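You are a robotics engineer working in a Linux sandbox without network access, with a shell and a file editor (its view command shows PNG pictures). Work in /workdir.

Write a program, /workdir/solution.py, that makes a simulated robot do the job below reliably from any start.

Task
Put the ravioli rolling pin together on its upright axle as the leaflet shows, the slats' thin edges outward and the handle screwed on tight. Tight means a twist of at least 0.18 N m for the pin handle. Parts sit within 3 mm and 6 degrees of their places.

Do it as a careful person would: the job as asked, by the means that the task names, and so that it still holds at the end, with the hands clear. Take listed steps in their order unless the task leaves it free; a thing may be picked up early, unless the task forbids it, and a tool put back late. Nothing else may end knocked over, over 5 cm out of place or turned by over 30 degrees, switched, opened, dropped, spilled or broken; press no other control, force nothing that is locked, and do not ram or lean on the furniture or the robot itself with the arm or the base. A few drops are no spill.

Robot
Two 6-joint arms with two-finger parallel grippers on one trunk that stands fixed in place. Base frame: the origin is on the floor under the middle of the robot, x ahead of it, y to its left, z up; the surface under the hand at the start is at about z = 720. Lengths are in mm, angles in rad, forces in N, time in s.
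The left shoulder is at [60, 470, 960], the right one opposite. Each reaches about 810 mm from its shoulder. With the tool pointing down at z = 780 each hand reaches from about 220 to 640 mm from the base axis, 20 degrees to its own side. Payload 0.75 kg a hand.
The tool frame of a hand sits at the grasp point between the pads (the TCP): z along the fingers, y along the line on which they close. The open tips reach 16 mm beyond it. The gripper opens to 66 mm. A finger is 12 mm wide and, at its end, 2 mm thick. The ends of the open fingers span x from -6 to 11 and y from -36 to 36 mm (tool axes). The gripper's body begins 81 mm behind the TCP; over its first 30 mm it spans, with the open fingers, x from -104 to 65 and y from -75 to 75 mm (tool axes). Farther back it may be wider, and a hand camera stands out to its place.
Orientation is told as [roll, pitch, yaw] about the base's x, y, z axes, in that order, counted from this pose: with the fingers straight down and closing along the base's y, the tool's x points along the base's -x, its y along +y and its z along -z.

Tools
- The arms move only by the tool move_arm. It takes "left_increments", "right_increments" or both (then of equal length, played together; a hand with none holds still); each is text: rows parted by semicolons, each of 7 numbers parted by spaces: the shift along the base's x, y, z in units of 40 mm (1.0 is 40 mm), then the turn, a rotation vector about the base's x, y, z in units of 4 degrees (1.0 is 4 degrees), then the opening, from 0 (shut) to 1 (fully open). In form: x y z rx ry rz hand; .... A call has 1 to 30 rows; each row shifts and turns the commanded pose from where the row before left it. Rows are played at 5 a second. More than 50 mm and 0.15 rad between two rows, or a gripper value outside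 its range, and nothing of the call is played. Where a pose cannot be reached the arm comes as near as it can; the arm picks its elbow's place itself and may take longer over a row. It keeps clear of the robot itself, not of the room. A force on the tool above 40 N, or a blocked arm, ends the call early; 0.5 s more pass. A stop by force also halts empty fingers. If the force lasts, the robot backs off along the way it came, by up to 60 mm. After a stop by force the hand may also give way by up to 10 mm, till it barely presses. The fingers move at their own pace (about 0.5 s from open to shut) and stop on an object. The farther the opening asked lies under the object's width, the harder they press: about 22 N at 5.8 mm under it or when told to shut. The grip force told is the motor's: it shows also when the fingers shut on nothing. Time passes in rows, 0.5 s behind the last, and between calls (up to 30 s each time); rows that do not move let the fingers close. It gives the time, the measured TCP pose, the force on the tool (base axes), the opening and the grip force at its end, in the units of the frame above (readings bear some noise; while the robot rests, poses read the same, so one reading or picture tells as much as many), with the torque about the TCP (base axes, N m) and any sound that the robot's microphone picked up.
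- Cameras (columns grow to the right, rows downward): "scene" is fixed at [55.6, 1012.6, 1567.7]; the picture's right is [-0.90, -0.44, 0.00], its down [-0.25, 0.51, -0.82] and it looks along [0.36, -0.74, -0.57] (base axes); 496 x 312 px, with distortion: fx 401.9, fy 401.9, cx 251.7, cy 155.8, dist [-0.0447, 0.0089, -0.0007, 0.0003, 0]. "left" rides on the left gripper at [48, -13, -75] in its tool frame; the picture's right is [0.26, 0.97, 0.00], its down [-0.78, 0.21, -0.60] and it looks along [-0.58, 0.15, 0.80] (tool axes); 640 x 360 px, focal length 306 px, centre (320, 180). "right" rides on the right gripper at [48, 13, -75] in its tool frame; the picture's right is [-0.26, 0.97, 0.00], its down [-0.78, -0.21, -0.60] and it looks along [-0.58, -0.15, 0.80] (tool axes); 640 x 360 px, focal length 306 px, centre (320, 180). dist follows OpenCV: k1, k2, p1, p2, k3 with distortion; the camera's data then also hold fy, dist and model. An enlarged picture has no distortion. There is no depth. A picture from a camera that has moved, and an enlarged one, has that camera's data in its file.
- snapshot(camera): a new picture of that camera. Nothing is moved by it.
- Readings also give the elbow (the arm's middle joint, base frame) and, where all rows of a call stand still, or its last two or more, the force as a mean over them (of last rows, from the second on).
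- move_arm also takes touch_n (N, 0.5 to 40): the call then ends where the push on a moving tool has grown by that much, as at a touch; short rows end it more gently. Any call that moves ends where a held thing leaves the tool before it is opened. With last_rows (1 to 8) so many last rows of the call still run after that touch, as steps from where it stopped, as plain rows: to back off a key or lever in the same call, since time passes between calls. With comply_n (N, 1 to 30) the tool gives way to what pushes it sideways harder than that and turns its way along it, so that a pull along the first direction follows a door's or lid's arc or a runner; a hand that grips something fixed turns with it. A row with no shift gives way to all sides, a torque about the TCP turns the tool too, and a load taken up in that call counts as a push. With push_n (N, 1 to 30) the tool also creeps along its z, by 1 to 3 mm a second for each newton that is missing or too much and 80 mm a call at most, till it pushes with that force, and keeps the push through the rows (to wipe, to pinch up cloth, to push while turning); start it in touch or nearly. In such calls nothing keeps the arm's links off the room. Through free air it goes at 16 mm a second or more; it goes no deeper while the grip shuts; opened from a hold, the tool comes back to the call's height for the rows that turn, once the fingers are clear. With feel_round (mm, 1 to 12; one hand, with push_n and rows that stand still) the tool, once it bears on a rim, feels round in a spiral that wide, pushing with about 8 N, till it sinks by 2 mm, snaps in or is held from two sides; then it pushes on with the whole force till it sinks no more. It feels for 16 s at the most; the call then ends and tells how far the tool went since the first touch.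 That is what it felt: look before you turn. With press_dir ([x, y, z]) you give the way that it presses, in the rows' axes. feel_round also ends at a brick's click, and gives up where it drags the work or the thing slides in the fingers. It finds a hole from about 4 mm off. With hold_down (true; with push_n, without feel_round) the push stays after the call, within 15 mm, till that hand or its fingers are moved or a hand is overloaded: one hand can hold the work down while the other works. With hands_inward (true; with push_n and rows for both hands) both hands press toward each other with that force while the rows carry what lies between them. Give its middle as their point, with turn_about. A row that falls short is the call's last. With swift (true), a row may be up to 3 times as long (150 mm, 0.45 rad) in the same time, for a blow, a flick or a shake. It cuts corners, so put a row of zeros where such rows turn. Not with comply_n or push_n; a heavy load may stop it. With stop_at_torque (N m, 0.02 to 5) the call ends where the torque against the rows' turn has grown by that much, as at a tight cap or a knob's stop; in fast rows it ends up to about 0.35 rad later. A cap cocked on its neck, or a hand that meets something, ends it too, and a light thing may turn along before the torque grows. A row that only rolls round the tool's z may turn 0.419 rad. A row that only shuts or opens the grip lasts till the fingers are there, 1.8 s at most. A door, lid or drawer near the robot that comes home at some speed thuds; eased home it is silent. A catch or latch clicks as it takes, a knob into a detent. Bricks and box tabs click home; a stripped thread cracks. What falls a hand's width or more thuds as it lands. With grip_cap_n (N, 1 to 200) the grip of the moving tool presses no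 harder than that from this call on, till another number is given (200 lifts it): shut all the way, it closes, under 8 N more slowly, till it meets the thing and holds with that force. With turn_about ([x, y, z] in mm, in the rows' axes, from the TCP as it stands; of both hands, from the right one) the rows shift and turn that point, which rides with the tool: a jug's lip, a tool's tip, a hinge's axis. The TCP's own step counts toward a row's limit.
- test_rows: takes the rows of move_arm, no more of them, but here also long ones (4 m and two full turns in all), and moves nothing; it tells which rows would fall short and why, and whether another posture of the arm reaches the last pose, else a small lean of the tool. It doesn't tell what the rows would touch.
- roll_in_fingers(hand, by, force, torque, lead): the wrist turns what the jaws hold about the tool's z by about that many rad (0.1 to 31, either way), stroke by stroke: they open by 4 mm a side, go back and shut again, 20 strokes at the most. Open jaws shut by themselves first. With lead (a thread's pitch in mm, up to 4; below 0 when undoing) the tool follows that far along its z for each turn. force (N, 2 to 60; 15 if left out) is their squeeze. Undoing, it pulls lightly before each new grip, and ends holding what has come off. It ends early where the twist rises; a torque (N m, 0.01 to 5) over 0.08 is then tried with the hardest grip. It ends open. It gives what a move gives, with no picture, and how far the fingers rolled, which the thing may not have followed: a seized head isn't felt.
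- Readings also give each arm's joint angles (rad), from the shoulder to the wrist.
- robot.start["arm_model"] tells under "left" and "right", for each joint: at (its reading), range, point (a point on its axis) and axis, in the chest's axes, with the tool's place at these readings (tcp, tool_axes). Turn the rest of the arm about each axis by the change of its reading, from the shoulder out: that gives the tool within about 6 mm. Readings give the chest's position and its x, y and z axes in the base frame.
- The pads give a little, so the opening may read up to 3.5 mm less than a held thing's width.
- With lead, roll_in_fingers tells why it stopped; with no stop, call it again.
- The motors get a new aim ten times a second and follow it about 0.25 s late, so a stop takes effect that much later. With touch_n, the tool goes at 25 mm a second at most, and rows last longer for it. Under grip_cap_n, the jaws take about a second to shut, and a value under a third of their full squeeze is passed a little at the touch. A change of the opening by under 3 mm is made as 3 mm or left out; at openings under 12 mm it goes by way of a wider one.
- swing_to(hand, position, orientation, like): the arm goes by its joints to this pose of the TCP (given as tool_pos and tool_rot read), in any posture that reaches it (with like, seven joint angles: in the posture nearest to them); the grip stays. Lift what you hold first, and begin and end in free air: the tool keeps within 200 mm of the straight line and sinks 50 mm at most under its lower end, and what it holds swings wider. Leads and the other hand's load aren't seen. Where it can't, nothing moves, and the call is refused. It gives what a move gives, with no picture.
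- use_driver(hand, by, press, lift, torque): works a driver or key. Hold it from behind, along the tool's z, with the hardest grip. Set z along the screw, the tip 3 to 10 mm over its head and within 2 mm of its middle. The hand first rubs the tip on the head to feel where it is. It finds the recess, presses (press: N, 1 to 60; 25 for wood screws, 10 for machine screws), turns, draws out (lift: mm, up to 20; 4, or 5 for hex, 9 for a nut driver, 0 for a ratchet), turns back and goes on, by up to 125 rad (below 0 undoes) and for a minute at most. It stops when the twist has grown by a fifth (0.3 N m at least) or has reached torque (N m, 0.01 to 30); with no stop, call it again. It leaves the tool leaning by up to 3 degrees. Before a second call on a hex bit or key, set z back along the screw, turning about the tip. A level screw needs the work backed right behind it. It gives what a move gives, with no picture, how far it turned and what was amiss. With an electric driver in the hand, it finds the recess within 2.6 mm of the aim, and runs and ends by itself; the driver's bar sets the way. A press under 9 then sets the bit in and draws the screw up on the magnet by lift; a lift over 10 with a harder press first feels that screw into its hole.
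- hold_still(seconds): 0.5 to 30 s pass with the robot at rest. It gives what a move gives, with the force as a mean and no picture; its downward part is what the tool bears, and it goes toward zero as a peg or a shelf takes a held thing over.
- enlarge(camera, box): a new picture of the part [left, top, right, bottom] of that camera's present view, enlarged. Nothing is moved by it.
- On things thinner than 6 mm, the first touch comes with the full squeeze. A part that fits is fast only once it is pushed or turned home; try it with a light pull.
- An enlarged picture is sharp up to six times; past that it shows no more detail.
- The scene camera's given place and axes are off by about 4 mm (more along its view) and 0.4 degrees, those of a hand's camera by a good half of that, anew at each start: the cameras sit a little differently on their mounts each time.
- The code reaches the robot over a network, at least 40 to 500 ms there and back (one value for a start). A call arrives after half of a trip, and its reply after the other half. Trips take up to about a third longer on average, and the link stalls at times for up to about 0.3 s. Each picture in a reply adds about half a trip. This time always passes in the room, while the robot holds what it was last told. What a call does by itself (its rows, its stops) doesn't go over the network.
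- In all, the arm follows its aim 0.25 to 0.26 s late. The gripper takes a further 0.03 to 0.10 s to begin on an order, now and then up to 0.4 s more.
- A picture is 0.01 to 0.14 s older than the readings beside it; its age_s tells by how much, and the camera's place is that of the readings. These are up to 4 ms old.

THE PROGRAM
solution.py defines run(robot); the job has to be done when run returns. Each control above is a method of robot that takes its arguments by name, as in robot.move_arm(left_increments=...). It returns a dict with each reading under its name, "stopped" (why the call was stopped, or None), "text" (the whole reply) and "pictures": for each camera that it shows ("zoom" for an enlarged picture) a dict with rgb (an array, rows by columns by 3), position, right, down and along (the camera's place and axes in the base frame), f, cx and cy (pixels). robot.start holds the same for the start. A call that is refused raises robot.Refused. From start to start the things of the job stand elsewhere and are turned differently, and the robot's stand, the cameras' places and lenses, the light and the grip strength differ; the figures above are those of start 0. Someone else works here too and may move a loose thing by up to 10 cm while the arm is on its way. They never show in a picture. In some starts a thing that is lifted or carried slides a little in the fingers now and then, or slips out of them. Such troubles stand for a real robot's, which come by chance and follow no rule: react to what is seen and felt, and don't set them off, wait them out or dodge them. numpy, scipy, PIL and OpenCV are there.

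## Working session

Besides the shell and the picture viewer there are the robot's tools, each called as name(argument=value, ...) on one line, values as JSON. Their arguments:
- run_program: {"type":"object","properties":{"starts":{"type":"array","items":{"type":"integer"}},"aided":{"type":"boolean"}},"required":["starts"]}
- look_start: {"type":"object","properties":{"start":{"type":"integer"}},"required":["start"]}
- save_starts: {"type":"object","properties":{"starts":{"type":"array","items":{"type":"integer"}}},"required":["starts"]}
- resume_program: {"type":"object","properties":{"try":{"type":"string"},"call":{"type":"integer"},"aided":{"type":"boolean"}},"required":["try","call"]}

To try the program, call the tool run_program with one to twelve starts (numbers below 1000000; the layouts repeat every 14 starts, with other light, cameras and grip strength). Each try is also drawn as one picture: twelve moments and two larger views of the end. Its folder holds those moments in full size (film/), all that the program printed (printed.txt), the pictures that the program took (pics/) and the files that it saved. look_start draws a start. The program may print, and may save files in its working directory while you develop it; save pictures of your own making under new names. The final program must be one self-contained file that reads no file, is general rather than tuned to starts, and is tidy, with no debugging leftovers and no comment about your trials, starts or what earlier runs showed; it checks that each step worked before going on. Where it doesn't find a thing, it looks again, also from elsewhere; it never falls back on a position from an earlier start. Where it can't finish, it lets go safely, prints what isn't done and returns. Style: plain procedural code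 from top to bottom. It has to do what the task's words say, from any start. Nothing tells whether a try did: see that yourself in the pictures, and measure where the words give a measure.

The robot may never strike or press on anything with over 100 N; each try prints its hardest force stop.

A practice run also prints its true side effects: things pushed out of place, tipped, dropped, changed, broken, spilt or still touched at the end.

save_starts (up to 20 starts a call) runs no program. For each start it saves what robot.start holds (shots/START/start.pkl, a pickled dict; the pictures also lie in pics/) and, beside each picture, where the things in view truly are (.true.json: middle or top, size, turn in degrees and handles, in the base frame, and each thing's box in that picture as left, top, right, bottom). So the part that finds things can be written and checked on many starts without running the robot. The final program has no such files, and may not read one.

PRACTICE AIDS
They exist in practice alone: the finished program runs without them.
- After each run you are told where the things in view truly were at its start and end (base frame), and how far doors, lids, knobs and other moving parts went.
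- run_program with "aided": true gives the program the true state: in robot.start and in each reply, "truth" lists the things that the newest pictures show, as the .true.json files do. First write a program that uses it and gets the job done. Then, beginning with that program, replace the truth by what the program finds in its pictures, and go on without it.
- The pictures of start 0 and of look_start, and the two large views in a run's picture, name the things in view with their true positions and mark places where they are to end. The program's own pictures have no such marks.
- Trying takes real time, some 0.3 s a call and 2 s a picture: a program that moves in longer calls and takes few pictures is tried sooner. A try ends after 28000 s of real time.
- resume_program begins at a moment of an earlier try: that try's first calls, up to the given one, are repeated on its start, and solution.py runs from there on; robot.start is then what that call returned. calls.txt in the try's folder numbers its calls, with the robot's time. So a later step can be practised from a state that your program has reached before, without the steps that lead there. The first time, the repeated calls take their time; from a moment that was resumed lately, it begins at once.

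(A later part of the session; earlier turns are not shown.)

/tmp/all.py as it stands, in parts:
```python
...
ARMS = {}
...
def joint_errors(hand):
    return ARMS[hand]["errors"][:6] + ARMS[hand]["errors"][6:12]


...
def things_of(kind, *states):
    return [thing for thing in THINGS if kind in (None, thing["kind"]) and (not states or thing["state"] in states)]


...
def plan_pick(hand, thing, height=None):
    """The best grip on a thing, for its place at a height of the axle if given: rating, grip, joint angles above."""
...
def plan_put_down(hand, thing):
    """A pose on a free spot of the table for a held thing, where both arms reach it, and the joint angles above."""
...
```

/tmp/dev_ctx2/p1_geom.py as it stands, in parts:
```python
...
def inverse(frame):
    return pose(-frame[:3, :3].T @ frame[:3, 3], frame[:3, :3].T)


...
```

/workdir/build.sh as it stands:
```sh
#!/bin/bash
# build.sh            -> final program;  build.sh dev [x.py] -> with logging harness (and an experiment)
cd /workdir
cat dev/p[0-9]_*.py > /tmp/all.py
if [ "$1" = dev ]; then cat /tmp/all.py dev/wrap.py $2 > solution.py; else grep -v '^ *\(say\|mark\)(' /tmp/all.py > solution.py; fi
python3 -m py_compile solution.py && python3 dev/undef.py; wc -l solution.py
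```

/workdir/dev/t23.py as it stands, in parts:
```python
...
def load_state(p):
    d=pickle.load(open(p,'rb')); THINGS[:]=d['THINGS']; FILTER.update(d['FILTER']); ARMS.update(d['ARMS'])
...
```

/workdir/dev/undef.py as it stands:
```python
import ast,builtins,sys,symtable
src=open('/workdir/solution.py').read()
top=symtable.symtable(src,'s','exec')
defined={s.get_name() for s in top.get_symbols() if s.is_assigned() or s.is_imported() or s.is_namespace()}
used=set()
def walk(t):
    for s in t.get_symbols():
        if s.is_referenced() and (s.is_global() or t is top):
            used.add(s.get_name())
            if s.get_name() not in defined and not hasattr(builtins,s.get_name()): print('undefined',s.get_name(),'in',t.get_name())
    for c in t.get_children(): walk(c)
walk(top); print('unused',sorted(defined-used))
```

```bash
cd /workdir && cat dev/t23.py dev/wrap.py dev/lib.py
```

```text
exec(open('/workdir/dev/lib.py').read())
np.set_printoptions(precision=2,suppress=True,linewidth=200)
def load_state(p):
    d=pickle.load(open(p,'rb')); THINGS[:]=d['THINGS']; FILTER.update(d['FILTER']); ARMS.update(d['ARMS'])
if __name__=='__main__':
    load_state('/workdir/runs/027_start7/state_part11.pkl')
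    for h in HANDS: print(h,true_joints(h),tool_pose(h)[:3,3],tool_pose(h)[:3,2],clearance(h,true_joints(h)))
    print(ARMS['right']['limits'])
    path=np.linspace(true_joints('right'),PARKED,20); print(clearance('right',path))
    for i in range(5): print(plan_path('right',PARKED,60) is not None,plan_path('right',PARKED,0) is not None)
    print('left',plan_path('left',PARKED,60))


# ---------------------------------------------------------------- development harness
import pickle, time, sys, traceback
np.set_printoptions(precision=1, suppress=True, linewidth=200)
KIND={'notched disc':'disc','spacer sleeve':'sleeve','long slat':'slat','end collar':'collar','pin handle':'handle','pin axle':'axle','slat holder':'holder'}
class Rec:
    def __init__(s,robot): s.r=robot; s.start=robot.start; s.Refused=robot.Refused; s.log=[]; s.n=0; s.t=0; s.truth=[]
    def __getattr__(s,n):
        def f(**k):
            s.n+=1
            try: r=getattr(s.r,n)(**k)
            except s.Refused as e:
                say('REFUSED',n,str(e)[:150]); raise
            s.t=r.get('t',s.t); s.truth=r.get('truth') or s.truth; s.last=r
            if r.get('stopped'): say('STOPPED',n,r['stopped'])
            if 't' in r:
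                extra=[l for l in r['text'].split('\n') if l.strip() and l.split(':')[0] not in r]
                if extra: say('TEXT',n,' | '.join(extra)[:300])
            ex=[key+' '+str(r[key])[:60] for key in r if not key.startswith(('left_','right_','chest')) and key not in('stopped','taken','truth','t','stops so far','text','pictures') and 'times; it' not in key and 'joints allow' not in key]
            if ex: say('NOTE',n,ex)
            s.log.append((s.n,n,k,{a:b for a,b in r.items() if a not in('pictures','text')}))
            return r
        return f
REC=[None]; LINES=[]; VIEWS=[]
def say(*a):
    LINES.append('[%d %.0fs] '%(REC[0].n,REC[0].t)+' '.join('%.2f'%x if isinstance(x,float) else str(x) for x in a))
def state(): return dict(THINGS=THINGS,FILTER=FILTER,ARMS=ARMS,start=REC[0].start,n=REC[0].n)
def mark(name):
    say('MARK',name); pickle.dump(state(),open('state_%s.pkl'%name,'wb'))
def restore(path):
    d=pickle.load(open(path,'rb')); THINGS[:]=d['THINGS']; FILTER.update(d['FILTER']); ARMS.update(d['ARMS']); REC[0].start=d['start']; REC[0].n=d['n']
    for t in things_of(None,'placed'):
        if 'seat' not in t:
            f=inverse(axle_pose())@t['frame']; t['seat']=pose([0,0,4*round(f[2,3]/4)],np.round(f[:3,:3]) if t['kind']=='disc' else f[:3,:3])
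def against_truth():
    o=[]
    for t in REC[0].truth:
        k=KIND.get(t['name']); c=np.array(t['centre'],float)
        if k is None or not things_of(k): continue
        if k in('axle','holder'): c[2]=720
        e=min((thing_pose(x)[:3,3]-c for x in things_of(k)),key=np.linalg.norm); o.append('%s%s'%(k[:3],e.round().astype(int).tolist()))
    return ' '.join(o).replace(', ',',')
_take_picture=take_picture
def take_picture(robot,hand,point=None,radius=0):
    v=_take_picture(robot,hand,point,radius); flush_view()
    pic=dict(list(REC[0].last['pictures'].values())[0]); pic['rgb']=cv2.imencode('.jpg',np.ascontiguousarray(pic['rgb']),[1,96,cv2.IMWRITE_JPEG_SAMPLING_FACTOR,cv2.IMWRITE_JPEG_SAMPLING_FACTOR_444])[1]
    st=dict(state(),start=None,pic=pic,hand=hand)
    VIEWS.append((REC[0].n,hand,v,pickle.dumps(st))); return v
def flush_view():
    while VIEWS:
        n,hand,v,st=VIEWS.pop()
        im=(255*np.clip(v['rgb'],0,1)**.7).astype('uint8')
        for shape,frame,col in v.get('drawn',[]):
            p=outline(v,shape,frame,v.get('blockers',()),count=300)[0]
            for u in project(v,carry(frame,p)): cv2.circle(im,(int(round(u[0]*16)),int(round(u[1]*16))),6,col,-1,cv2.LINE_AA,4)
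        cv2.putText(im,'%d %s'%(n,hand),(5,18),0,.6,(255,255,0),1)
        cv2.imwrite('v%04d.jpg'%n,im[...,::-1]); open('v%04d.pkl'%n,'wb').write(st)
_observe=observe; _fit_shape=fit_shape; LASTFIT=[None]
def fit_shape(*a,**k):
    LASTFIT[0]=_fit_shape(*a,**k); return LASTFIT[0]
def observe(hand,view,thing,*a,**k):
    g=seen_from(hand,thing)[0]; r=_observe(hand,view,thing,*a,**k); f=LASTFIT[0]
    if r is not None:
        view.setdefault('drawn',[]).append((SHAPES[thing['kind']],seen_from(hand,thing)[0],(0,255,0) if r else (255,0,0)))
        d=offset(g,f['frame'])
        if view['f']>320 or not r or thing['hand']: say('  obs',hand[0],thing['kind'],thing['state'],r,'share',float(f['share']),f['count'],d[:3],np.degrees(d[3:]))
    return r
_settle=settle
def settle(robot,hand,goal,within,point,upward=1.):
    n=REC[0].n; d=distance_to(hand,goal,point,upward); _settle(robot,hand,goal,within,point,upward); say('  settle',d,'->',distance_to(hand,goal,point,upward),'in',REC[0].n-n)
def _tinit(s,*a): Exception.__init__(s,*a); say('TROUBLE',*a)
Trouble.__init__=_tinit
_run=run
def run(robot):
    robot=REC[0]=Rec(robot); t0=time.process_time()
    try: (dev_run if 'dev_run' in globals() else _run)(robot)
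    except Exception: say(traceback.format_exc())
    flush_view(); say('cpu',time.process_time()-t0)
    pickle.dump(robot.log,open('log.pkl','wb')); open('say.txt','w').write('\n'.join(LINES)+'\n'); print(*LINES[-3:],sep='\n')
import glob as _g
for _f in sorted(_g.glob('/workdir/dev/p[0-9]_*.py'))+['/workdir/dev/viz.py']: exec(compile(open(_f).read(),_f,'exec'))
def say(*a): print(*a)
def mark(n): pass
def at(run,n):
    """restore the state at picture n of a run; gives hand, view"""
    d=sorted(glob.glob('/workdir/runs/'+(run.replace(':','_start') if ':' in run else run+'*')))[-1]; st=pickle.load(open(d+'/v%04d.pkl'%n,'rb'))
    THINGS[:]=st['THINGS']; FILTER.update(st['FILTER']); ARMS.update(st['ARMS'])
    if 'pic' in st: p=dict(st['pic'],rgb=cv2.imdecode(st['pic']['rgb'],1)); h=st['hand']
    else:
        f=sorted(glob.glob(d+'/pics/*.png'))[sorted(glob.glob(d+'/v*.pkl')).index(d+'/v%04d.pkl'%n)]; p=load(f); h=min(HANDS,key=lambda h:np.linalg.norm(camera_pose(h)[:3,3]-p['position']))
    v=prepare(p); v['grey']=ARMS[h]['grey']; return h,v
def fit_params(make,p0,sd,items,rounds=(10,6,4,3,3),show=True):
    """items: (view, frame, spread, blockers)"""
    from scipy.spatial import cKDTree
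    p=np.array(p0,float); frames=[it[1] for it in items]; n=len(p)
    for reach in rounds:
        sh=make(p); shs=[make(p+.05*e) for e in np.eye(n)]
        H=np.zeros((n+6*len(items),)*2); g=np.zeros(len(H)); H[:n,:n]=np.diag(1/np.square(sd)); g[:n]=(p0-p)/np.square(sd); rms=[]
        for k,(v,f0,sp,bl) in enumerate(items):
            f=frames[k]; P,A,R=outline(v,sh,f,bl,600); u,N=edge_normals(v,f,P,A)
            pl,stg=edge_candidates(dict(v,grey=-1),u,N,R,reach); sup=stg/(1+(pl/(.5*reach))**2); j=sup.argmax(1); m=pl[np.arange(len(j)),j]; w=sup.max(1)/(1+(m/(.35*reach))**2)
            J=np.zeros((len(P),len(H))); J[:,n+6*k:n+6*k+6]=np.einsum('ni,nij->nj',N,pixel_slopes(v,f,P))
            e0=sh['edges']; d=e0[:,1]-e0[:,0]; t=np.clip(np.einsum('nej,ej->ne',P[:,None]-e0[:,0],d)/(d*d).sum(1),0,1)
            i=np.linalg.norm(P[:,None]-e0[:,0]-t[...,None]*d,axis=2).argmin(1); t=t[np.arange(len(i)),i][:,None]
            for a,s2 in enumerate(shs):
                e=s2['edges']
                if len(e)==len(e0): J[:,a]=np.einsum('ij,ij->i',project(v,carry(f,e[i,0]*(1-t)+e[i,1]*t))-u,N)/.05
            w=w*.3; H+=J.T@(w[:,None]*J); g+=J.T@(w*m); s=slice(n+6*k,n+6*k+6); H[s,s]+=np.linalg.inv(sp); g[s]+=np.linalg.solve(sp,offset(f,f0)); rms.append(np.median(abs(m)))
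        x=np.linalg.solve(H,g); p=p+x[:n]; frames=[nudge(f,x[n+6*k:n+6*k+6]) for k,f in enumerate(frames)]
    print(p,'\n sd',np.sqrt(np.diag(np.linalg.inv(H))[:n]),'\n',np.array(rms))
    if show: mont([draw(it[0],[(make(p),f,(0,255,0))],gamma=.55) for it,f in zip(items,frames)],'pics/m.png',2,640)
    return p,frames
def item(run,n,pick,extra=.3):
    h,v=at(run,n); t=pick(); g,S=seen_from(h,t); return v,g,S@FILTER['cov']@S.T+doubts(extra,.002),blockers_for(h,t)
```

```bash
cd /workdir && export OMP_NUM_THREADS=1 && time python3 dev/t23.py; cat > dev/t28.py <<'E'
exec(open('/workdir/dev/t23.py').read().split("if __name__")[0])
import time
# handle held upright: can it be put down?
for run,name in (('027_start3','part12'),('027_start1','part12'),('027_start8','part12')):
    load_state('/workdir/runs/%s/state_%s.pkl'%(run,name))
    h=things_of('handle')[0]
    r,grip,above=plan_pick('left',h,296)
    print(run,'pick',r,h['frame'][:3,3])
    if not r: continue
    ARMS['left']['joints']=above-joint_errors('left'); h['frame']=inverse(grip); h['hand']='left'; h['state']='held'; ARMS['left']['gap']=25
    t=time.time()
    try: print(plan_put_down('left',h)[0][:3],time.time()-t)
    except Trouble as e: print(e)
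E
python3 dev/t28.py
```

```text
left [0.46 0.45 1.4  1.2  0.94 1.54] [ 504.85   82.93 1029.91] [ 0.1  -0.89 -0.45] 16.300602966491105
right [ 1.19  0.87  1.18  1.05 -1.12  1.73] [ 445.52   79.81 1008.92] [0.94 0.27 0.2 ] 20.300602966491105
[[-3.05  3.05]
 [-1.82  1.22]
 [ 0.03  3.11]
 [-3.05  3.05]
 [-1.83  2.2 ]
 [-3.05  3.05]]
[ 20.3  -12.48 -18.07   2.48  27.16  60.45  94.37 130.35 169.07 202.53 207.42 212.6  217.69 221.35 223.42 223.91 222.81 220.12 215.85 210.56]
True True
True True
True True
True True
True True
left [array([ 0. , -0.5,  1.5,  0. ,  1.4,  0. ])]
027_start3 pick 3.375 [617.43 352.62 733.77]
[[ -0.03   0.     1.   350.78]
 [  0.     1.     0.    95.04]
 [ -1.     0.    -0.03 733.9 ]] 0.04328179359436035
027_start1 pick 3.375 [468.04 297.59 733.32]
[[ -0.03   0.     1.   345.24]
 [  0.     1.     0.    52.46]
 [ -1.     0.    -0.03 733.9 ]] 0.03820919990539551
027_start8 pick 3.375 [480.02 473.54 733.63]
[[ -0.03   0.     1.   333.  ]
 [  0.     1.     0.    48.33]
 [ -1.     0.    -0.03 733.9 ]] 0.039034366607666016
real	0m16.602s
user	0m16.384s
sys	0m0.212s
```

```bash
cd /workdir && ./build.sh && cp solution.py dev/hist/sol_028.py && ./build.sh dev
```

```text
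unused ['finger_shape', 'run']
2139 solution.py
undefined dev_run in run
unused ['finger_shape', 'restore', 'sys']
2242 solution.py
```

run_program(starts=[14,15,17,19,20,21,22,23,24,25,26,27], aided=true)

```text
start 14: the program ran to its end; ended at 1339 s after 867 calls; force stops 0; side effects: none; picture: runs/028_start14/film.png
truly, at the start (base frame, mm): notched disc middle [578.0, -175.0, 724.0], turned 169.0 degrees; spacer sleeve middle [251.0, 324.0, 740.0], turned 158.0 degrees; notched disc middle [343.0, -106.0, 724.0], turned 101.0 degrees; spacer sleeve middle [562.0, 340.0, 740.0], turned -32.0 degrees; notched disc middle [329.0, -289.0, 724.0], turned -2.0 degrees; spacer sleeve middle [676.0, 269.0, 740.0], turned 97.0 degrees; notched disc middle [476.0, -106.0, 724.0], turned -47.0 degrees; long slat middle [477.0, 208.0, 804.0], turned 180.0 degrees; long slat middle [533.0, 208.0, 804.0], turned 180.0 degrees; long slat middle [477.0, 152.0, 804.0], turned 180.0 degrees; long slat middle [533.0, 152.0, 804.0], turned 180.0 degrees; end collar middle [670.0, 118.0, 724.0], turned 34.0 degrees; pin handle middle [351.0, 142.0, 734.0], turned 177.0 degrees; pin axle middle [535.0, 20.0, 859.0], turned -90.0 degrees; slat holder middle [505.0, 180.0, 747.0], turned -90.0 degrees
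truly, at the end (base frame, mm): notched disc middle [535.0, 20.0, 964.0], turned -93.0 degrees; spacer sleeve middle [535.0, 20.0, 844.0], turned 43.0 degrees; notched disc middle [535.0, 20.0, 820.0], turned 178.0 degrees; spacer sleeve middle [535.0, 20.0, 892.0], turned -28.0 degrees; notched disc middle [535.0, 20.0, 916.0], turned -92.0 degrees; spacer sleeve middle [535.0, 20.0, 940.0], turned 111.0 degrees; notched disc middle [535.0, 20.0, 868.0], turned -2.0 degrees; long slat middle [512.0, 21.0, 892.0], turned 178.0 degrees; long slat middle [535.0, -2.0, 892.0], turned -92.0 degrees; long slat middle [558.0, 19.0, 892.0], turned -2.0 degrees; end collar middle [535.0, 20.0, 972.0], turned 61.0 degrees; pin handle middle [535.0, 20.0, 1016.0], turned 116.0 degrees
The pin is together; its handle is tight at 0.22 N m.
[862 1330s]   obs r handle placed True share 0.89 250 [-0.9 -0.5 -0.2] [ 0.1 -0.   0.7]
[862 1330s] handle lift [True, True] -0.07 dis[1,3,0] sle[0,3,1] dis[0,3,0] sle[1,3,1] dis[1,3,0] sle[1,3,1] dis[0,3,0] sla[1,3,1] sla[0,3,0] sla[0,3,1] sla[-1,3,0] col[1,3,-1] han[1,4,-1] axl[-1,2,0] hol[0,3,0]
[867 1339s] cpu 83.11

start 15: the program ran to its end; ended at 1638 s after 880 calls; force stops 0; side effects: none; picture: runs/028_start15/film.png
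truly, at the start (base frame, mm): notched disc middle [391.0, 98.0, 724.0], turned 46.0 degrees; spacer sleeve middle [343.0, 391.0, 740.0], turned -31.0 degrees; notched disc middle [555.0, -200.0, 724.0], turned 17.0 degrees; spacer sleeve middle [337.0, 176.0, 740.0], turned -109.0 degrees; notched disc middle [448.0, -110.0, 724.0], turned 158.0 degrees; spacer sleeve middle [628.0, 177.0, 740.0], turned 146.0 degrees; notched disc middle [289.0, -7.0, 724.0], turned 142.0 degrees; long slat middle [485.0, 195.0, 804.0], turned 179.0 degrees; long slat middle [541.0, 195.0, 804.0], turned 179.0 degrees; long slat middle [484.0, 139.0, 804.0], turned 179.0 degrees; long slat middle [540.0, 139.0, 804.0], turned 179.0 degrees; end collar middle [540.0, 390.0, 724.0], turned -14.0 degrees; pin handle middle [471.0, 291.0, 734.0], turned 139.0 degrees; pin axle middle [535.0, 20.0, 859.0], turned -90.0 degrees; slat holder middle [512.0, 167.0, 747.0], turned -91.0 degrees
truly, at the end (base frame, mm): notched disc middle [535.0, 20.0, 820.0], turned -1.0 degrees; notched disc middle [535.0, 20.0, 964.0], turned 87.0 degrees; notched disc middle [535.0, 20.0, 916.0], turned -92.0 degrees; spacer sleeve middle [535.0, 20.0, 940.0], turned -156.0 degrees; long slat middle [512.0, 21.0, 892.0], turned 178.0 degrees; long slat middle [534.0, -2.0, 892.0], turned -92.0 degrees; end collar middle [535.0, 20.0, 972.0], turned 30.0 degrees; pin handle middle [535.0, 20.0, 1016.0], turned 119.0 degrees
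The pin is together; its handle is tight at 0.32 N m.
[876 1629s]   obs r handle placed True share 0.77 271 [-0.5 -0.4 -0.4] [-0.3  0.   0. ]
[876 1629s] handle lift [True, True] 0.66 dis[-1,6,0] sle[-1,6,1] dis[-1,6,0] sle[0,6,0] dis[-1,6,0] sle[0,6,1] dis[-1,6,0] sla[0,5,0] sla[-1,6,0] sla[0,6,0] sla[-1,5,1] col[-1,6,-1] han[0,6,0] axl[-2,6,0] hol[-3,6,0]
[880 1638s] cpu 82.02

start 17: the program ran to its end; ended at 1326 s after 879 calls; force stops 0; side effects: none; picture: runs/028_start17/film.png
truly, at the start (base frame, mm): notched disc middle [316.0, 22.0, 724.0], turned 140.0 degrees; spacer sleeve middle [468.0, 148.0, 740.0], turned -7.0 degrees; notched disc middle [495.0, -99.0, 724.0], turned 27.0 degrees; spacer sleeve middle [434.0, 199.0, 740.0], turned 72.0 degrees; notched disc middle [385.0, -330.0, 724.0], turned -64.0 degrees; spacer sleeve middle [311.0, 215.0, 740.0], turned 178.0 degrees; notched disc middle [509.0, -194.0, 724.0], turned 99.0 degrees; long slat middle [546.0, 218.0, 804.0], turned 159.0 degrees; long slat middle [599.0, 199.0, 804.0], turned 159.0 degrees; long slat middle [527.0, 166.0, 804.0], turned 159.0 degrees; long slat middle [579.0, 146.0, 804.0], turned 159.0 degrees; end collar middle [498.0, 461.0, 724.0], turned 133.0 degrees; pin handle middle [613.0, 349.0, 734.0], turned -43.0 degrees; pin axle middle [535.0, 20.0, 859.0], turned -90.0 degrees; slat holder middle [563.0, 182.0, 747.0], turned -111.0 degrees
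truly, at the end (base frame, mm): spacer sleeve middle [535.0, 20.0, 940.0], turned -87.0 degrees; notched disc middle [535.0, 20.0, 916.0], turned -1.0 degrees; notched disc middle [535.0, 20.0, 964.0], turned -91.0 degrees; long slat middle [512.0, 21.0, 892.0], turned 180.0 degrees; long slat middle [535.0, -2.0, 892.0], turned -91.0 degrees; end collar middle [535.0, 20.0, 972.0], turned -174.0 degrees; pin handle middle [535.0, 20.0, 1016.0], turned 129.0 degrees
The pin is together; its handle is tight at 0.31 N m.
[874 1318s]   obs r handle placed True share 0.91 234 [ 0.2  0.1 -0.1] [-0.   0.1  0.2]
[874 1318s] handle lift [True, True] 0.71 dis[4,2,0] sle[4,1,1] dis[4,1,0] sle[4,1,0] dis[4,1,0] sle[4,1,0] dis[4,1,0] sla[5,0,0] sla[4,2,0] sla[5,1,0] sla[3,1,1] col[4,1,0] han[4,1,0] axl[4,2,0] hol[3,3,0]
[879 1326s] cpu 79.74

start 19: the program ran to its end; ended at 1407 s after 942 calls; force stops 0; side effects: none; picture: runs/028_start19/film.png
truly, at the start (base frame, mm): notched disc middle [309.0, -32.0, 724.0], turned 175.0 degrees; spacer sleeve middle [315.0, 126.0, 740.0], turned 166.0 degrees; notched disc middle [421.0, -16.0, 724.0], turned -26.0 degrees; spacer sleeve middle [631.0, 328.0, 740.0], turned 124.0 degrees; notched disc middle [460.0, -269.0, 724.0], turned -140.0 degrees; spacer sleeve middle [607.0, 415.0, 740.0], turned 1.0 degrees; notched disc middle [451.0, -119.0, 724.0], turned 105.0 degrees; long slat middle [465.0, 189.0, 804.0], turned 170.0 degrees; long slat middle [520.0, 180.0, 804.0], turned 170.0 degrees; long slat middle [455.0, 134.0, 804.0], turned 170.0 degrees; long slat middle [511.0, 124.0, 804.0], turned 170.0 degrees; end collar middle [506.0, 339.0, 724.0], turned 118.0 degrees; pin handle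 middle [627.0, 148.0, 734.0], turned -40.0 degrees; pin axle middle [535.0, 20.0, 859.0], turned -90.0 degrees; slat holder middle [488.0, 157.0, 747.0], turned -100.0 degrees
truly, at the end (base frame, mm): notched disc middle [535.0, 20.0, 820.0], turned -91.0 degrees; spacer sleeve middle [535.0, 20.0, 892.0], turned -151.0 degrees; notched disc middle [535.0, 20.0, 868.0], turned -91.0 degrees; spacer sleeve middle [535.0, 20.0, 940.0], turned 33.0 degrees; notched disc middle [535.0, 20.0, 964.0], turned -91.0 degrees; spacer sleeve middle [536.0, 20.0, 844.0], turned 53.0 degrees; notched disc middle [535.0, 20.0, 916.0], turned 179.0 degrees; long slat middle [512.0, 20.0, 892.0], turned 179.0 degrees; long slat middle [558.0, 19.0, 892.0], turned -1.0 degrees; long slat middle [535.0, -2.0, 892.0], turned -91.0 degrees; long slat middle [536.0, 42.0, 892.0], turned 89.0 degrees; end collar middle [535.0, 20.0, 972.0], turned 37.0 degrees; pin handle middle [535.0, 20.0, 1016.0], turned 143.0 degrees
The pin is together; its handle is tight at 0.33 N m.
[938 1400s]   obs r handle placed True share 0.86 259 [ 0.1  0.1 -0.3] [-0.1  0.2  0.5]
[938 1400s] handle lift [True, True] 0.97 dis[6,6,0] sle[7,6,1] dis[6,6,0] sle[7,6,1] dis[7,6,1] sle[6,6,1] dis[7,6,1] sla[7,6,1] sla[5,8,0] sla[8,6,-1] sla[5,6,1] col[6,6,0] han[7,6,1] axl[6,6,0] hol[4,6,0]
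[942 1407s] cpu 78.35

start 20: the program ran to its end; ended at 1564 s after 982 calls; force stops 0; side effects: none; picture: runs/028_start20/film.png
truly, at the start (base frame, mm): notched disc middle [316.0, -98.0, 724.0], turned 18.0 degrees; spacer sleeve middle [605.0, 344.0, 740.0], turned 46.0 degrees; notched disc middle [402.0, -17.0, 724.0], turned -179.0 degrees; spacer sleeve middle [609.0, 190.0, 740.0], turned 19.0 degrees; notched disc middle [688.0, -168.0, 724.0], turned -77.0 degrees; spacer sleeve middle [365.0, 204.0, 740.0], turned -105.0 degrees; notched disc middle [527.0, -130.0, 724.0], turned -49.0 degrees; long slat middle [453.0, 168.0, 804.0], turned -171.0 degrees; long slat middle [508.0, 176.0, 804.0], turned -171.0 degrees; long slat middle [461.0, 113.0, 804.0], turned -171.0 degrees; long slat middle [517.0, 121.0, 804.0], turned -171.0 degrees; end collar middle [624.0, 85.0, 724.0], turned -88.0 degrees; pin handle middle [322.0, 103.0, 734.0], turned 95.0 degrees; pin axle middle [535.0, 20.0, 859.0], turned -90.0 degrees; slat holder middle [485.0, 144.0, 747.0], turned -81.0 degrees
truly, at the end (base frame, mm): notched disc middle [535.0, 20.0, 868.0], turned 89.0 degrees; spacer sleeve middle [535.0, 20.0, 844.0], turned 104.0 degrees; notched disc middle [535.0, 20.0, 820.0], turned 179.0 degrees; spacer sleeve middle [535.0, 20.0, 940.0], turned 56.0 degrees; notched disc middle [535.0, 20.0, 964.0], turned -92.0 degrees; spacer sleeve middle [535.0, 20.0, 892.0], turned -40.0 degrees; notched disc middle [535.0, 20.0, 916.0], turned -1.0 degrees; long slat middle [558.0, 20.0, 892.0], turned -1.0 degrees; long slat middle [513.0, 20.0, 892.0], turned 179.0 degrees; long slat middle [536.0, 42.0, 892.0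], turned 89.0 degrees; long slat middle [535.0, -2.0, 892.0], turned -91.0 degrees; end collar middle [535.0, 20.0, 972.0], turned -105.0 degrees; pin handle middle [535.0, 20.0, 1016.0], turned -47.0 degrees
The pin is together; its handle is tight at 0.28 N m.
[978 1557s]   obs r handle placed True share 0.84 322 [-0.  -0.2 -0.3] [-0.   0.1  0.1]
[978 1557s] handle lift [True, True] 0.95 dis[0,-5,1] sle[0,-5,1] dis[0,-5,1] sle[1,-5,1] dis[1,-5,1] sle[0,-5,1] dis[0,-5,1] sla[0,-6,1] sla[1,-4,2] sla[0,-5,1] sla[0,-5,1] col[0,-5,0] han[0,-5,1] axl[0,-4,1] hol[2,-3,0]
[982 1564s] cpu 87.52

start 21: the program ran to its end; ended at 1737 s after 942 calls; force stops 0; side effects: none; picture: runs/028_start21/film.png
truly, at the start (base frame, mm): notched disc middle [600.0, -309.0, 724.0], turned -70.0 degrees; spacer sleeve middle [560.0, 552.0, 740.0], turned 6.0 degrees; notched disc middle [343.0, 64.0, 724.0], turned -105.0 degrees; spacer sleeve middle [562.0, 383.0, 740.0], turned -161.0 degrees; notched disc middle [345.0, -59.0, 724.0], turned 104.0 degrees; spacer sleeve middle [526.0, 444.0, 740.0], turned 144.0 degrees; notched disc middle [427.0, -175.0, 724.0], turned 45.0 degrees; long slat middle [555.0, 305.0, 804.0], turned 159.0 degrees; long slat middle [607.0, 284.0, 804.0], turned 159.0 degrees; long slat middle [535.0, 252.0, 804.0], turned 159.0 degrees; long slat middle [587.0, 232.0, 804.0], turned 159.0 degrees; end collar middle [300.0, 213.0, 724.0], turned -143.0 degrees; pin handle middle [420.0, 191.0, 734.0], turned -155.0 degrees; pin axle middle [535.0, 70.0, 859.0], turned -90.0 degrees; slat holder middle [571.0, 268.0, 747.0], turned -111.0 degrees
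truly, at the end (base frame, mm): notched disc middle [535.0, 70.0, 916.0], turned 85.0 degrees; spacer sleeve middle [535.0, 70.0, 940.0], turned -125.0 degrees; notched disc middle [535.0, 70.0, 820.0], turned -4.0 degrees; notched disc middle [535.0, 70.0, 868.0], turned 176.0 degrees; spacer sleeve middle [535.0, 70.0, 892.0], turned -141.0 degrees; notched disc middle [535.0, 70.0, 964.0], turned 84.0 degrees; long slat middle [537.0, 92.0, 892.0], turned 85.0 degrees; long slat middle [513.0, 72.0, 892.0], turned 175.0 degrees; long slat middle [533.0, 48.0, 892.0], turned -95.0 degrees; end collar middle [535.0, 70.0, 972.0], turned 26.0 degrees; pin handle middle [535.0, 70.0, 1016.0], turned 118.0 degrees
The pin is together; its handle is tight at 0.30 N m.
[938 1728s]   obs r handle placed True share 0.87 267 [-0.  -0.1 -0.2] [-0.1 -0.   0.1]
[938 1728s] handle lift [True, True] 0.82 dis[-6,9,1] sle[-5,9,2] dis[-6,9,1] sle[-6,8,2] dis[-6,9,1] sle[-6,9,1] dis[-6,9,1] sla[-6,9,2] sla[-6,9,1] sla[-6,9,1] sla[-5,9,1] col[-6,9,1] han[-6,9,2] axl[-6,9,1] hol[-9,9,0]
[942 1737s] cpu 87.50

start 22: the program ran to its end; ended at 1518 s after 1009 calls; force stops 0; side effects: none; picture: runs/028_start22/film.png
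truly, at the start (base frame, mm): notched disc middle [363.0, -234.0, 724.0], turned 46.0 degrees; spacer sleeve middle [438.0, 105.0, 740.0], turned -133.0 degrees; notched disc middle [481.0, -100.0, 724.0], turned -96.0 degrees; spacer sleeve middle [389.0, 322.0, 740.0], turned 76.0 degrees; notched disc middle [614.0, -311.0, 724.0], turned 171.0 degrees; spacer sleeve middle [501.0, 305.0, 740.0], turned -69.0 degrees; notched disc middle [628.0, -96.0, 724.0], turned -81.0 degrees; long slat middle [466.0, 224.0, 804.0], turned 180.0 degrees; long slat middle [522.0, 224.0, 804.0], turned 180.0 degrees; long slat middle [466.0, 168.0, 804.0], turned 180.0 degrees; long slat middle [522.0, 168.0, 804.0], turned 180.0 degrees; end collar middle [628.0, 107.0, 724.0], turned -32.0 degrees; pin handle middle [470.0, 477.0, 734.0], turned -60.0 degrees; pin axle middle [535.0, 20.0, 859.0], turned -90.0 degrees; slat holder middle [494.0, 196.0, 747.0], turned -90.0 degrees
truly, at the end (base frame, mm): notched disc middle [535.0, 20.0, 916.0], turned 89.0 degrees; spacer sleeve middle [535.0, 20.0, 940.0], turned 152.0 degrees; notched disc middle [535.0, 20.0, 820.0], turned 0.0 degrees; spacer sleeve middle [535.0, 20.0, 892.0], turned 62.0 degrees; notched disc middle [535.0, 20.0, 868.0], turned -90.0 degrees; spacer sleeve middle [535.0, 20.0, 844.0], turned 23.0 degrees; notched disc middle [535.0, 20.0, 964.0], turned -91.0 degrees; long slat middle [535.0, 42.0, 892.0], turned 89.0 degrees; long slat middle [535.0, -2.0, 892.0], turned -91.0 degrees; long slat middle [512.0, 20.0, 892.0], turned 179.0 degrees; long slat middle [558.0, 20.0, 892.0], turned -1.0 degrees; end collar middle [535.0, 20.0, 972.0], turned -62.0 degrees; pin handle middle [535.0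, 20.0, 1016.0], turned 130.0 degrees
The pin is together; its handle is tight at 0.26 N m.
[1005 1512s]   obs r handle placed True share 0.98 238 [-0.5 -0.3 -3.2] [-0.1  0.3  0.2]
[1005 1512s] handle lift [False, True] 0.86 dis[3,-7,1] sle[3,-7,1] dis[3,-7,0] sle[3,-7,1] dis[3,-7,0] sle[4,-7,1] dis[4,-6,1] sla[4,-6,1] sla[3,-7,1] sla[4,-6,1] sla[3,-7,1] col[4,-6,0] han[4,-6,1] axl[3,-8,0] hol[6,-5,0]
[1009 1518s] cpu 93.45

start 23: the program ran to its end; ended at 1518 s after 1168 calls; force stops 0; side effects: none; picture: runs/028_start23/film.png
truly, at the start (base frame, mm): notched disc middle [374.0, -37.0, 724.0], turned 179.0 degrees; spacer sleeve middle [385.0, 118.0, 740.0], turned -138.0 degrees; notched disc middle [524.0, -314.0, 724.0], turned -144.0 degrees; spacer sleeve middle [527.0, 366.0, 740.0], turned 164.0 degrees; notched disc middle [365.0, -207.0, 724.0], turned -65.0 degrees; spacer sleeve middle [646.0, 355.0, 740.0], turned 0.0 degrees; notched disc middle [578.0, -125.0, 724.0], turned -97.0 degrees; long slat middle [522.0, 206.0, 804.0], turned 143.0 degrees; long slat middle [566.0, 172.0, 804.0], turned 143.0 degrees; long slat middle [488.0, 161.0, 804.0], turned 143.0 degrees; long slat middle [533.0, 127.0, 804.0], turned 143.0 degrees; end collar middle [392.0, 285.0, 724.0], turned -15.0 degrees; pin handle middle [548.0, 281.0, 734.0], turned 174.0 degrees; pin axle middle [535.0, 20.0, 859.0], turned -90.0 degrees; slat holder middle [527.0, 166.0, 747.0], turned -127.0 degrees
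truly, at the end (base frame, mm): notched disc middle [535.0, 20.0, 820.0], turned 95.0 degrees; spacer sleeve middle [535.0, 20.0, 940.0], turned 55.0 degrees; notched disc middle [535.0, 20.0, 916.0], turned 94.0 degrees; spacer sleeve middle [535.0, 20.0, 844.0], turned 166.0 degrees; notched disc middle [535.0, 20.0, 868.0], turned -176.0 degrees; spacer sleeve middle [535.0, 20.0, 892.0], turned -116.0 degrees; notched disc middle [535.0, 20.0, 964.0], turned -86.0 degrees; long slat middle [533.0, 42.0, 892.0], turned 94.0 degrees; long slat middle [513.0, 18.0, 892.0], turned -176.0 degrees; long slat middle [536.0, -2.0, 892.0], turned -86.0 degrees; long slat middle [557.0, 21.0, 892.0], turned 4.0 degrees; end collar middle [392.0, 285.0, 724.0], turned -15.0 degrees; pin handle middle [548.0, 281.0, 734.0], turned 174.0 degrees
Not done: slat, collar, handle, tightening the handle, because no hand can reach the slat.
[1165 1512s] direct slat 0.00 [ 735.9 -354.3  723.6]
[1165 1512s] TROUBLE no hand can reach the slat
[1168 1518s] cpu 116.38

start 24: the program ran to its end; ended at 1626 s after 1268 calls; force stops 0; side effects: none; picture: runs/028_start24/film.png
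truly, at the start (base frame, mm): notched disc middle [424.0, -239.0, 724.0], turned -176.0 degrees; spacer sleeve middle [475.0, 341.0, 740.0], turned 27.0 degrees; notched disc middle [634.0, -252.0, 724.0], turned -37.0 degrees; spacer sleeve middle [386.0, 254.0, 740.0], turned -43.0 degrees; notched disc middle [349.0, -58.0, 724.0], turned -156.0 degrees; spacer sleeve middle [617.0, 459.0, 740.0], turned 77.0 degrees; notched disc middle [358.0, 47.0, 724.0], turned 30.0 degrees; long slat middle [482.0, 230.0, 804.0], turned 177.0 degrees; long slat middle [537.0, 228.0, 804.0], turned 177.0 degrees; long slat middle [479.0, 174.0, 804.0], turned 177.0 degrees; long slat middle [535.0, 172.0, 804.0], turned 177.0 degrees; end collar middle [634.0, 134.0, 724.0], turned 116.0 degrees; pin handle middle [561.0, 368.0, 734.0], turned -153.0 degrees; pin axle middle [535.0, 20.0, 859.0], turned -90.0 degrees; slat holder middle [508.0, 201.0, 747.0], turned -93.0 degrees
truly, at the end (base frame, mm): notched disc middle [535.0, 20.0, 916.0], turned 65.0 degrees; spacer sleeve middle [535.0, 20.0, 844.0], turned 36.0 degrees; notched disc middle [535.0, 20.0, 964.0], turned 155.0 degrees; spacer sleeve middle [535.0, 20.0, 892.0], turned -99.0 degrees; notched disc middle [535.0, 20.0, 820.0], turned 155.0 degrees; spacer sleeve middle [536.0, 20.0, 940.0], turned -151.0 degrees; notched disc middle [535.0, 20.0, 868.0], turned -25.0 degrees; long slat middle [545.0, 40.0, 892.0], turned 65.0 degrees; long slat middle [383.0, 73.0, 724.0], turned 90.0 degrees; end collar middle [634.0, 134.0, 724.0], turned 116.0 degrees; pin handle middle [561.0, 368.0, 734.0], turned -153.0 degrees
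Not done: slat, collar, handle, tightening the handle, because the slat can't be taken as needed.
[1262 1619s] touch -0.04
[1268 1626s] TROUBLE the slat can't be taken as needed
[1268 1626s] cpu 94.52

start 25: the program ran to its end; ended at 1709 s after 1004 calls; force stops 0; side effects: none; picture: runs/028_start25/film.png
truly, at the start (base frame, mm): notched disc middle [392.0, -107.0, 724.0], turned -36.0 degrees; spacer sleeve middle [670.0, 127.0, 740.0], turned 22.0 degrees; notched disc middle [580.0, -34.0, 724.0], turned 29.0 degrees; spacer sleeve middle [481.0, 493.0, 740.0], turned -98.0 degrees; notched disc middle [399.0, 85.0, 724.0], turned -165.0 degrees; spacer sleeve middle [412.0, 219.0, 740.0], turned -86.0 degrees; notched disc middle [234.0, -153.0, 724.0], turned -26.0 degrees; long slat middle [477.0, 258.0, 804.0], turned 180.0 degrees; long slat middle [533.0, 258.0, 804.0], turned 180.0 degrees; long slat middle [477.0, 202.0, 804.0], turned 180.0 degrees; long slat middle [533.0, 202.0, 804.0], turned 180.0 degrees; end collar middle [631.0, 376.0, 724.0], turned -34.0 degrees; pin handle middle [621.0, 246.0, 734.0], turned 28.0 degrees; slat holder middle [505.0, 230.0, 747.0], turned -90.0 degrees; pin axle middle [535.0, 70.0, 859.0], turned -90.0 degrees
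truly, at the end (base frame, mm): notched disc middle [535.0, 70.0, 868.0], turned -1.0 degrees; spacer sleeve middle [535.0, 70.0, 940.0], turned 55.0 degrees; notched disc middle [535.0, 70.0, 964.0], turned 178.0 degrees; spacer sleeve middle [536.0, 70.0, 844.0], turned -105.0 degrees; notched disc middle [535.0, 70.0, 820.0], turned 180.0 degrees; spacer sleeve middle [535.0, 70.0, 892.0], turned -88.0 degrees; notched disc middle [535.0, 70.0, 916.0], turned -1.0 degrees; long slat middle [512.0, 70.0, 892.0], turned 179.0 degrees; long slat middle [558.0, 70.0, 892.0], turned -1.0 degrees; long slat middle [535.0, 48.0, 892.0], turned -91.0 degrees; long slat middle [536.0, 93.0, 892.0], turned 89.0 degrees; end collar middle [535.0, 70.0, 972.0], turned -53.0 degrees; pin handle middle [535.0, 70.0, 1016.0], turned 163.0 degrees
The pin is together; its handle is tight at 0.18 N m.
[1000 1701s]   obs r handle placed True share 0.86 337 [-0.2 -0.1 -0.4] [-0.1  0.1 -0.8]
[1000 1701s] handle lift [True, True] 1.18 dis[0,-5,0] sle[0,-4,1] dis[0,-4,0] sle[0,-5,1] dis[0,-5,0] sle[0,-5,1] dis[0,-5,0] sla[1,-3,1] sla[-2,-5,1] sla[-1,-4,0] sla[0,-5,1] col[0,-4,0] han[0,-4,1] axl[0,-5,0] hol[1,-4,0]
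[1004 1709s] cpu 91.28

start 26: the program ran to its end; ended at 1565 s after 1008 calls; force stops 0; side effects: none; picture: runs/028_start26/film.png
truly, at the start (base frame, mm): notched disc middle [348.0, 49.0, 724.0], turned 86.0 degrees; spacer sleeve middle [657.0, 283.0, 740.0], turned 78.0 degrees; notched disc middle [318.0, -147.0, 724.0], turned 62.0 degrees; spacer sleeve middle [645.0, 128.0, 740.0], turned 126.0 degrees; notched disc middle [556.0, -278.0, 724.0], turned -169.0 degrees; spacer sleeve middle [405.0, 300.0, 740.0], turned 12.0 degrees; notched disc middle [575.0, -115.0, 724.0], turned 100.0 degrees; long slat middle [489.0, 190.0, 804.0], turned -146.0 degrees; long slat middle [535.0, 221.0, 804.0], turned -146.0 degrees; long slat middle [520.0, 143.0, 804.0], turned -146.0 degrees; long slat middle [566.0, 174.0, 804.0], turned -146.0 degrees; end collar middle [561.0, 361.0, 724.0], turned 66.0 degrees; pin handle middle [292.0, 197.0, 734.0], turned 75.0 degrees; pin axle middle [535.0, 20.0, 859.0], turned -90.0 degrees; slat holder middle [527.0, 182.0, 747.0], turned -56.0 degrees
truly, at the end (base frame, mm): notched disc middle [535.0, 20.0, 820.0], turned -179.0 degrees; spacer sleeve middle [535.0, 20.0, 892.0], turned 44.0 degrees; notched disc middle [535.0, 20.0, 868.0], turned 91.0 degrees; spacer sleeve middle [535.0, 20.0, 940.0], turned 154.0 degrees; notched disc middle [535.0, 20.0, 916.0], turned -179.0 degrees; spacer sleeve middle [535.0, 20.0, 844.0], turned 99.0 degrees; notched disc middle [535.0, 20.0, 964.0], turned -179.0 degrees; long slat middle [535.0, 42.0, 892.0], turned 91.0 degrees; long slat middle [513.0, 20.0, 892.0], turned -179.0 degrees; long slat middle [535.0, -2.0, 892.0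], turned -89.0 degrees; long slat middle [558.0, 21.0, 892.0], turned 1.0 degrees; end collar middle [535.0, 20.0, 972.0], turned 131.0 degrees; pin handle middle [535.0, 20.0, 1016.0], turned 141.0 degrees
The pin is together; its handle is tight at 0.28 N m.
[1004 1558s]   obs r handle placed True share 0.84 325 [ 0.1  0.1 -0.5] [-0.1  0.2  0.7]
[1004 1558s] handle lift [True, True] 1.03 dis[0,2,0] sle[0,2,1] dis[0,2,0] sle[0,2,1] dis[0,2,0] sle[0,2,1] dis[0,2,0] sla[-1,2,1] sla[0,2,0] sla[1,2,1] sla[-1,1,0] col[0,1,0] han[0,2,1] axl[0,2,0] hol[0,2,0]
[1008 1565s] cpu 82.34

start 27: the program ran to its end; ended at 1480 s after 921 calls; force stops 0; side effects: none; picture: runs/028_start27/film.png
truly, at the start (base frame, mm): notched disc middle [339.0, -44.0, 724.0], turned -113.0 degrees; spacer sleeve middle [651.0, 440.0, 740.0], turned 21.0 degrees; notched disc middle [436.0, -20.0, 724.0], turned -173.0 degrees; spacer sleeve middle [466.0, 185.0, 740.0], turned 2.0 degrees; notched disc middle [644.0, -231.0, 724.0], turned -135.0 degrees; spacer sleeve middle [464.0, 459.0, 740.0], turned 21.0 degrees; notched disc middle [500.0, -215.0, 724.0], turned 145.0 degrees; long slat middle [561.0, 188.0, 804.0], turned -143.0 degrees; long slat middle [605.0, 222.0, 804.0], turned -143.0 degrees; long slat middle [595.0, 144.0, 804.0], turned -143.0 degrees; long slat middle [639.0, 178.0, 804.0], turned -143.0 degrees; end collar middle [442.0, 298.0, 724.0], turned -111.0 degrees; pin handle middle [499.0, 396.0, 734.0], turned -6.0 degrees; pin axle middle [535.0, 20.0, 859.0], turned -90.0 degrees; slat holder middle [600.0, 183.0, 747.0], turned -53.0 degrees
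truly, at the end (base frame, mm): notched disc middle [535.0, 20.0, 820.0], turned -89.0 degrees; spacer sleeve middle [535.0, 20.0, 940.0], turned -88.0 degrees; notched disc middle [535.0, 20.0, 868.0], turned -179.0 degrees; notched disc middle [535.0, 20.0, 964.0], turned -180.0 degrees; notched disc middle [535.0, 20.0, 916.0], turned -179.0 degrees; long slat middle [535.0, 42.0, 892.0], turned 91.0 degrees; long slat middle [513.0, 20.0, 892.0], turned -179.0 degrees; long slat middle [535.0, -2.0, 892.0], turned -89.0 degrees; end collar middle [535.0, 20.0, 972.0], turned -38.0 degrees; pin handle middle [535.0, 20.0, 1016.0], turned 119.0 degrees
The pin is together; its handle is tight at 0.34 N m.
[917 1473s]   obs r handle placed True share 0.86 322 [-0.3 -0.3 -0.1] [-0.   0.  -0.3]
[917 1473s] handle lift [True, True] 0.33 dis[1,-1,-1] sle[1,-1,0] dis[1,-1,-1] sle[1,-1,0] dis[1,-1,0] sle[0,-1,0] dis[1,-1,0] sla[0,-1,0] sla[0,-2,0] sla[0,0,-1] sla[2,-1,0] col[1,-1,-1] han[1,-1,-1] hol[2,0,0]
[921 1480s] cpu 83.75
```

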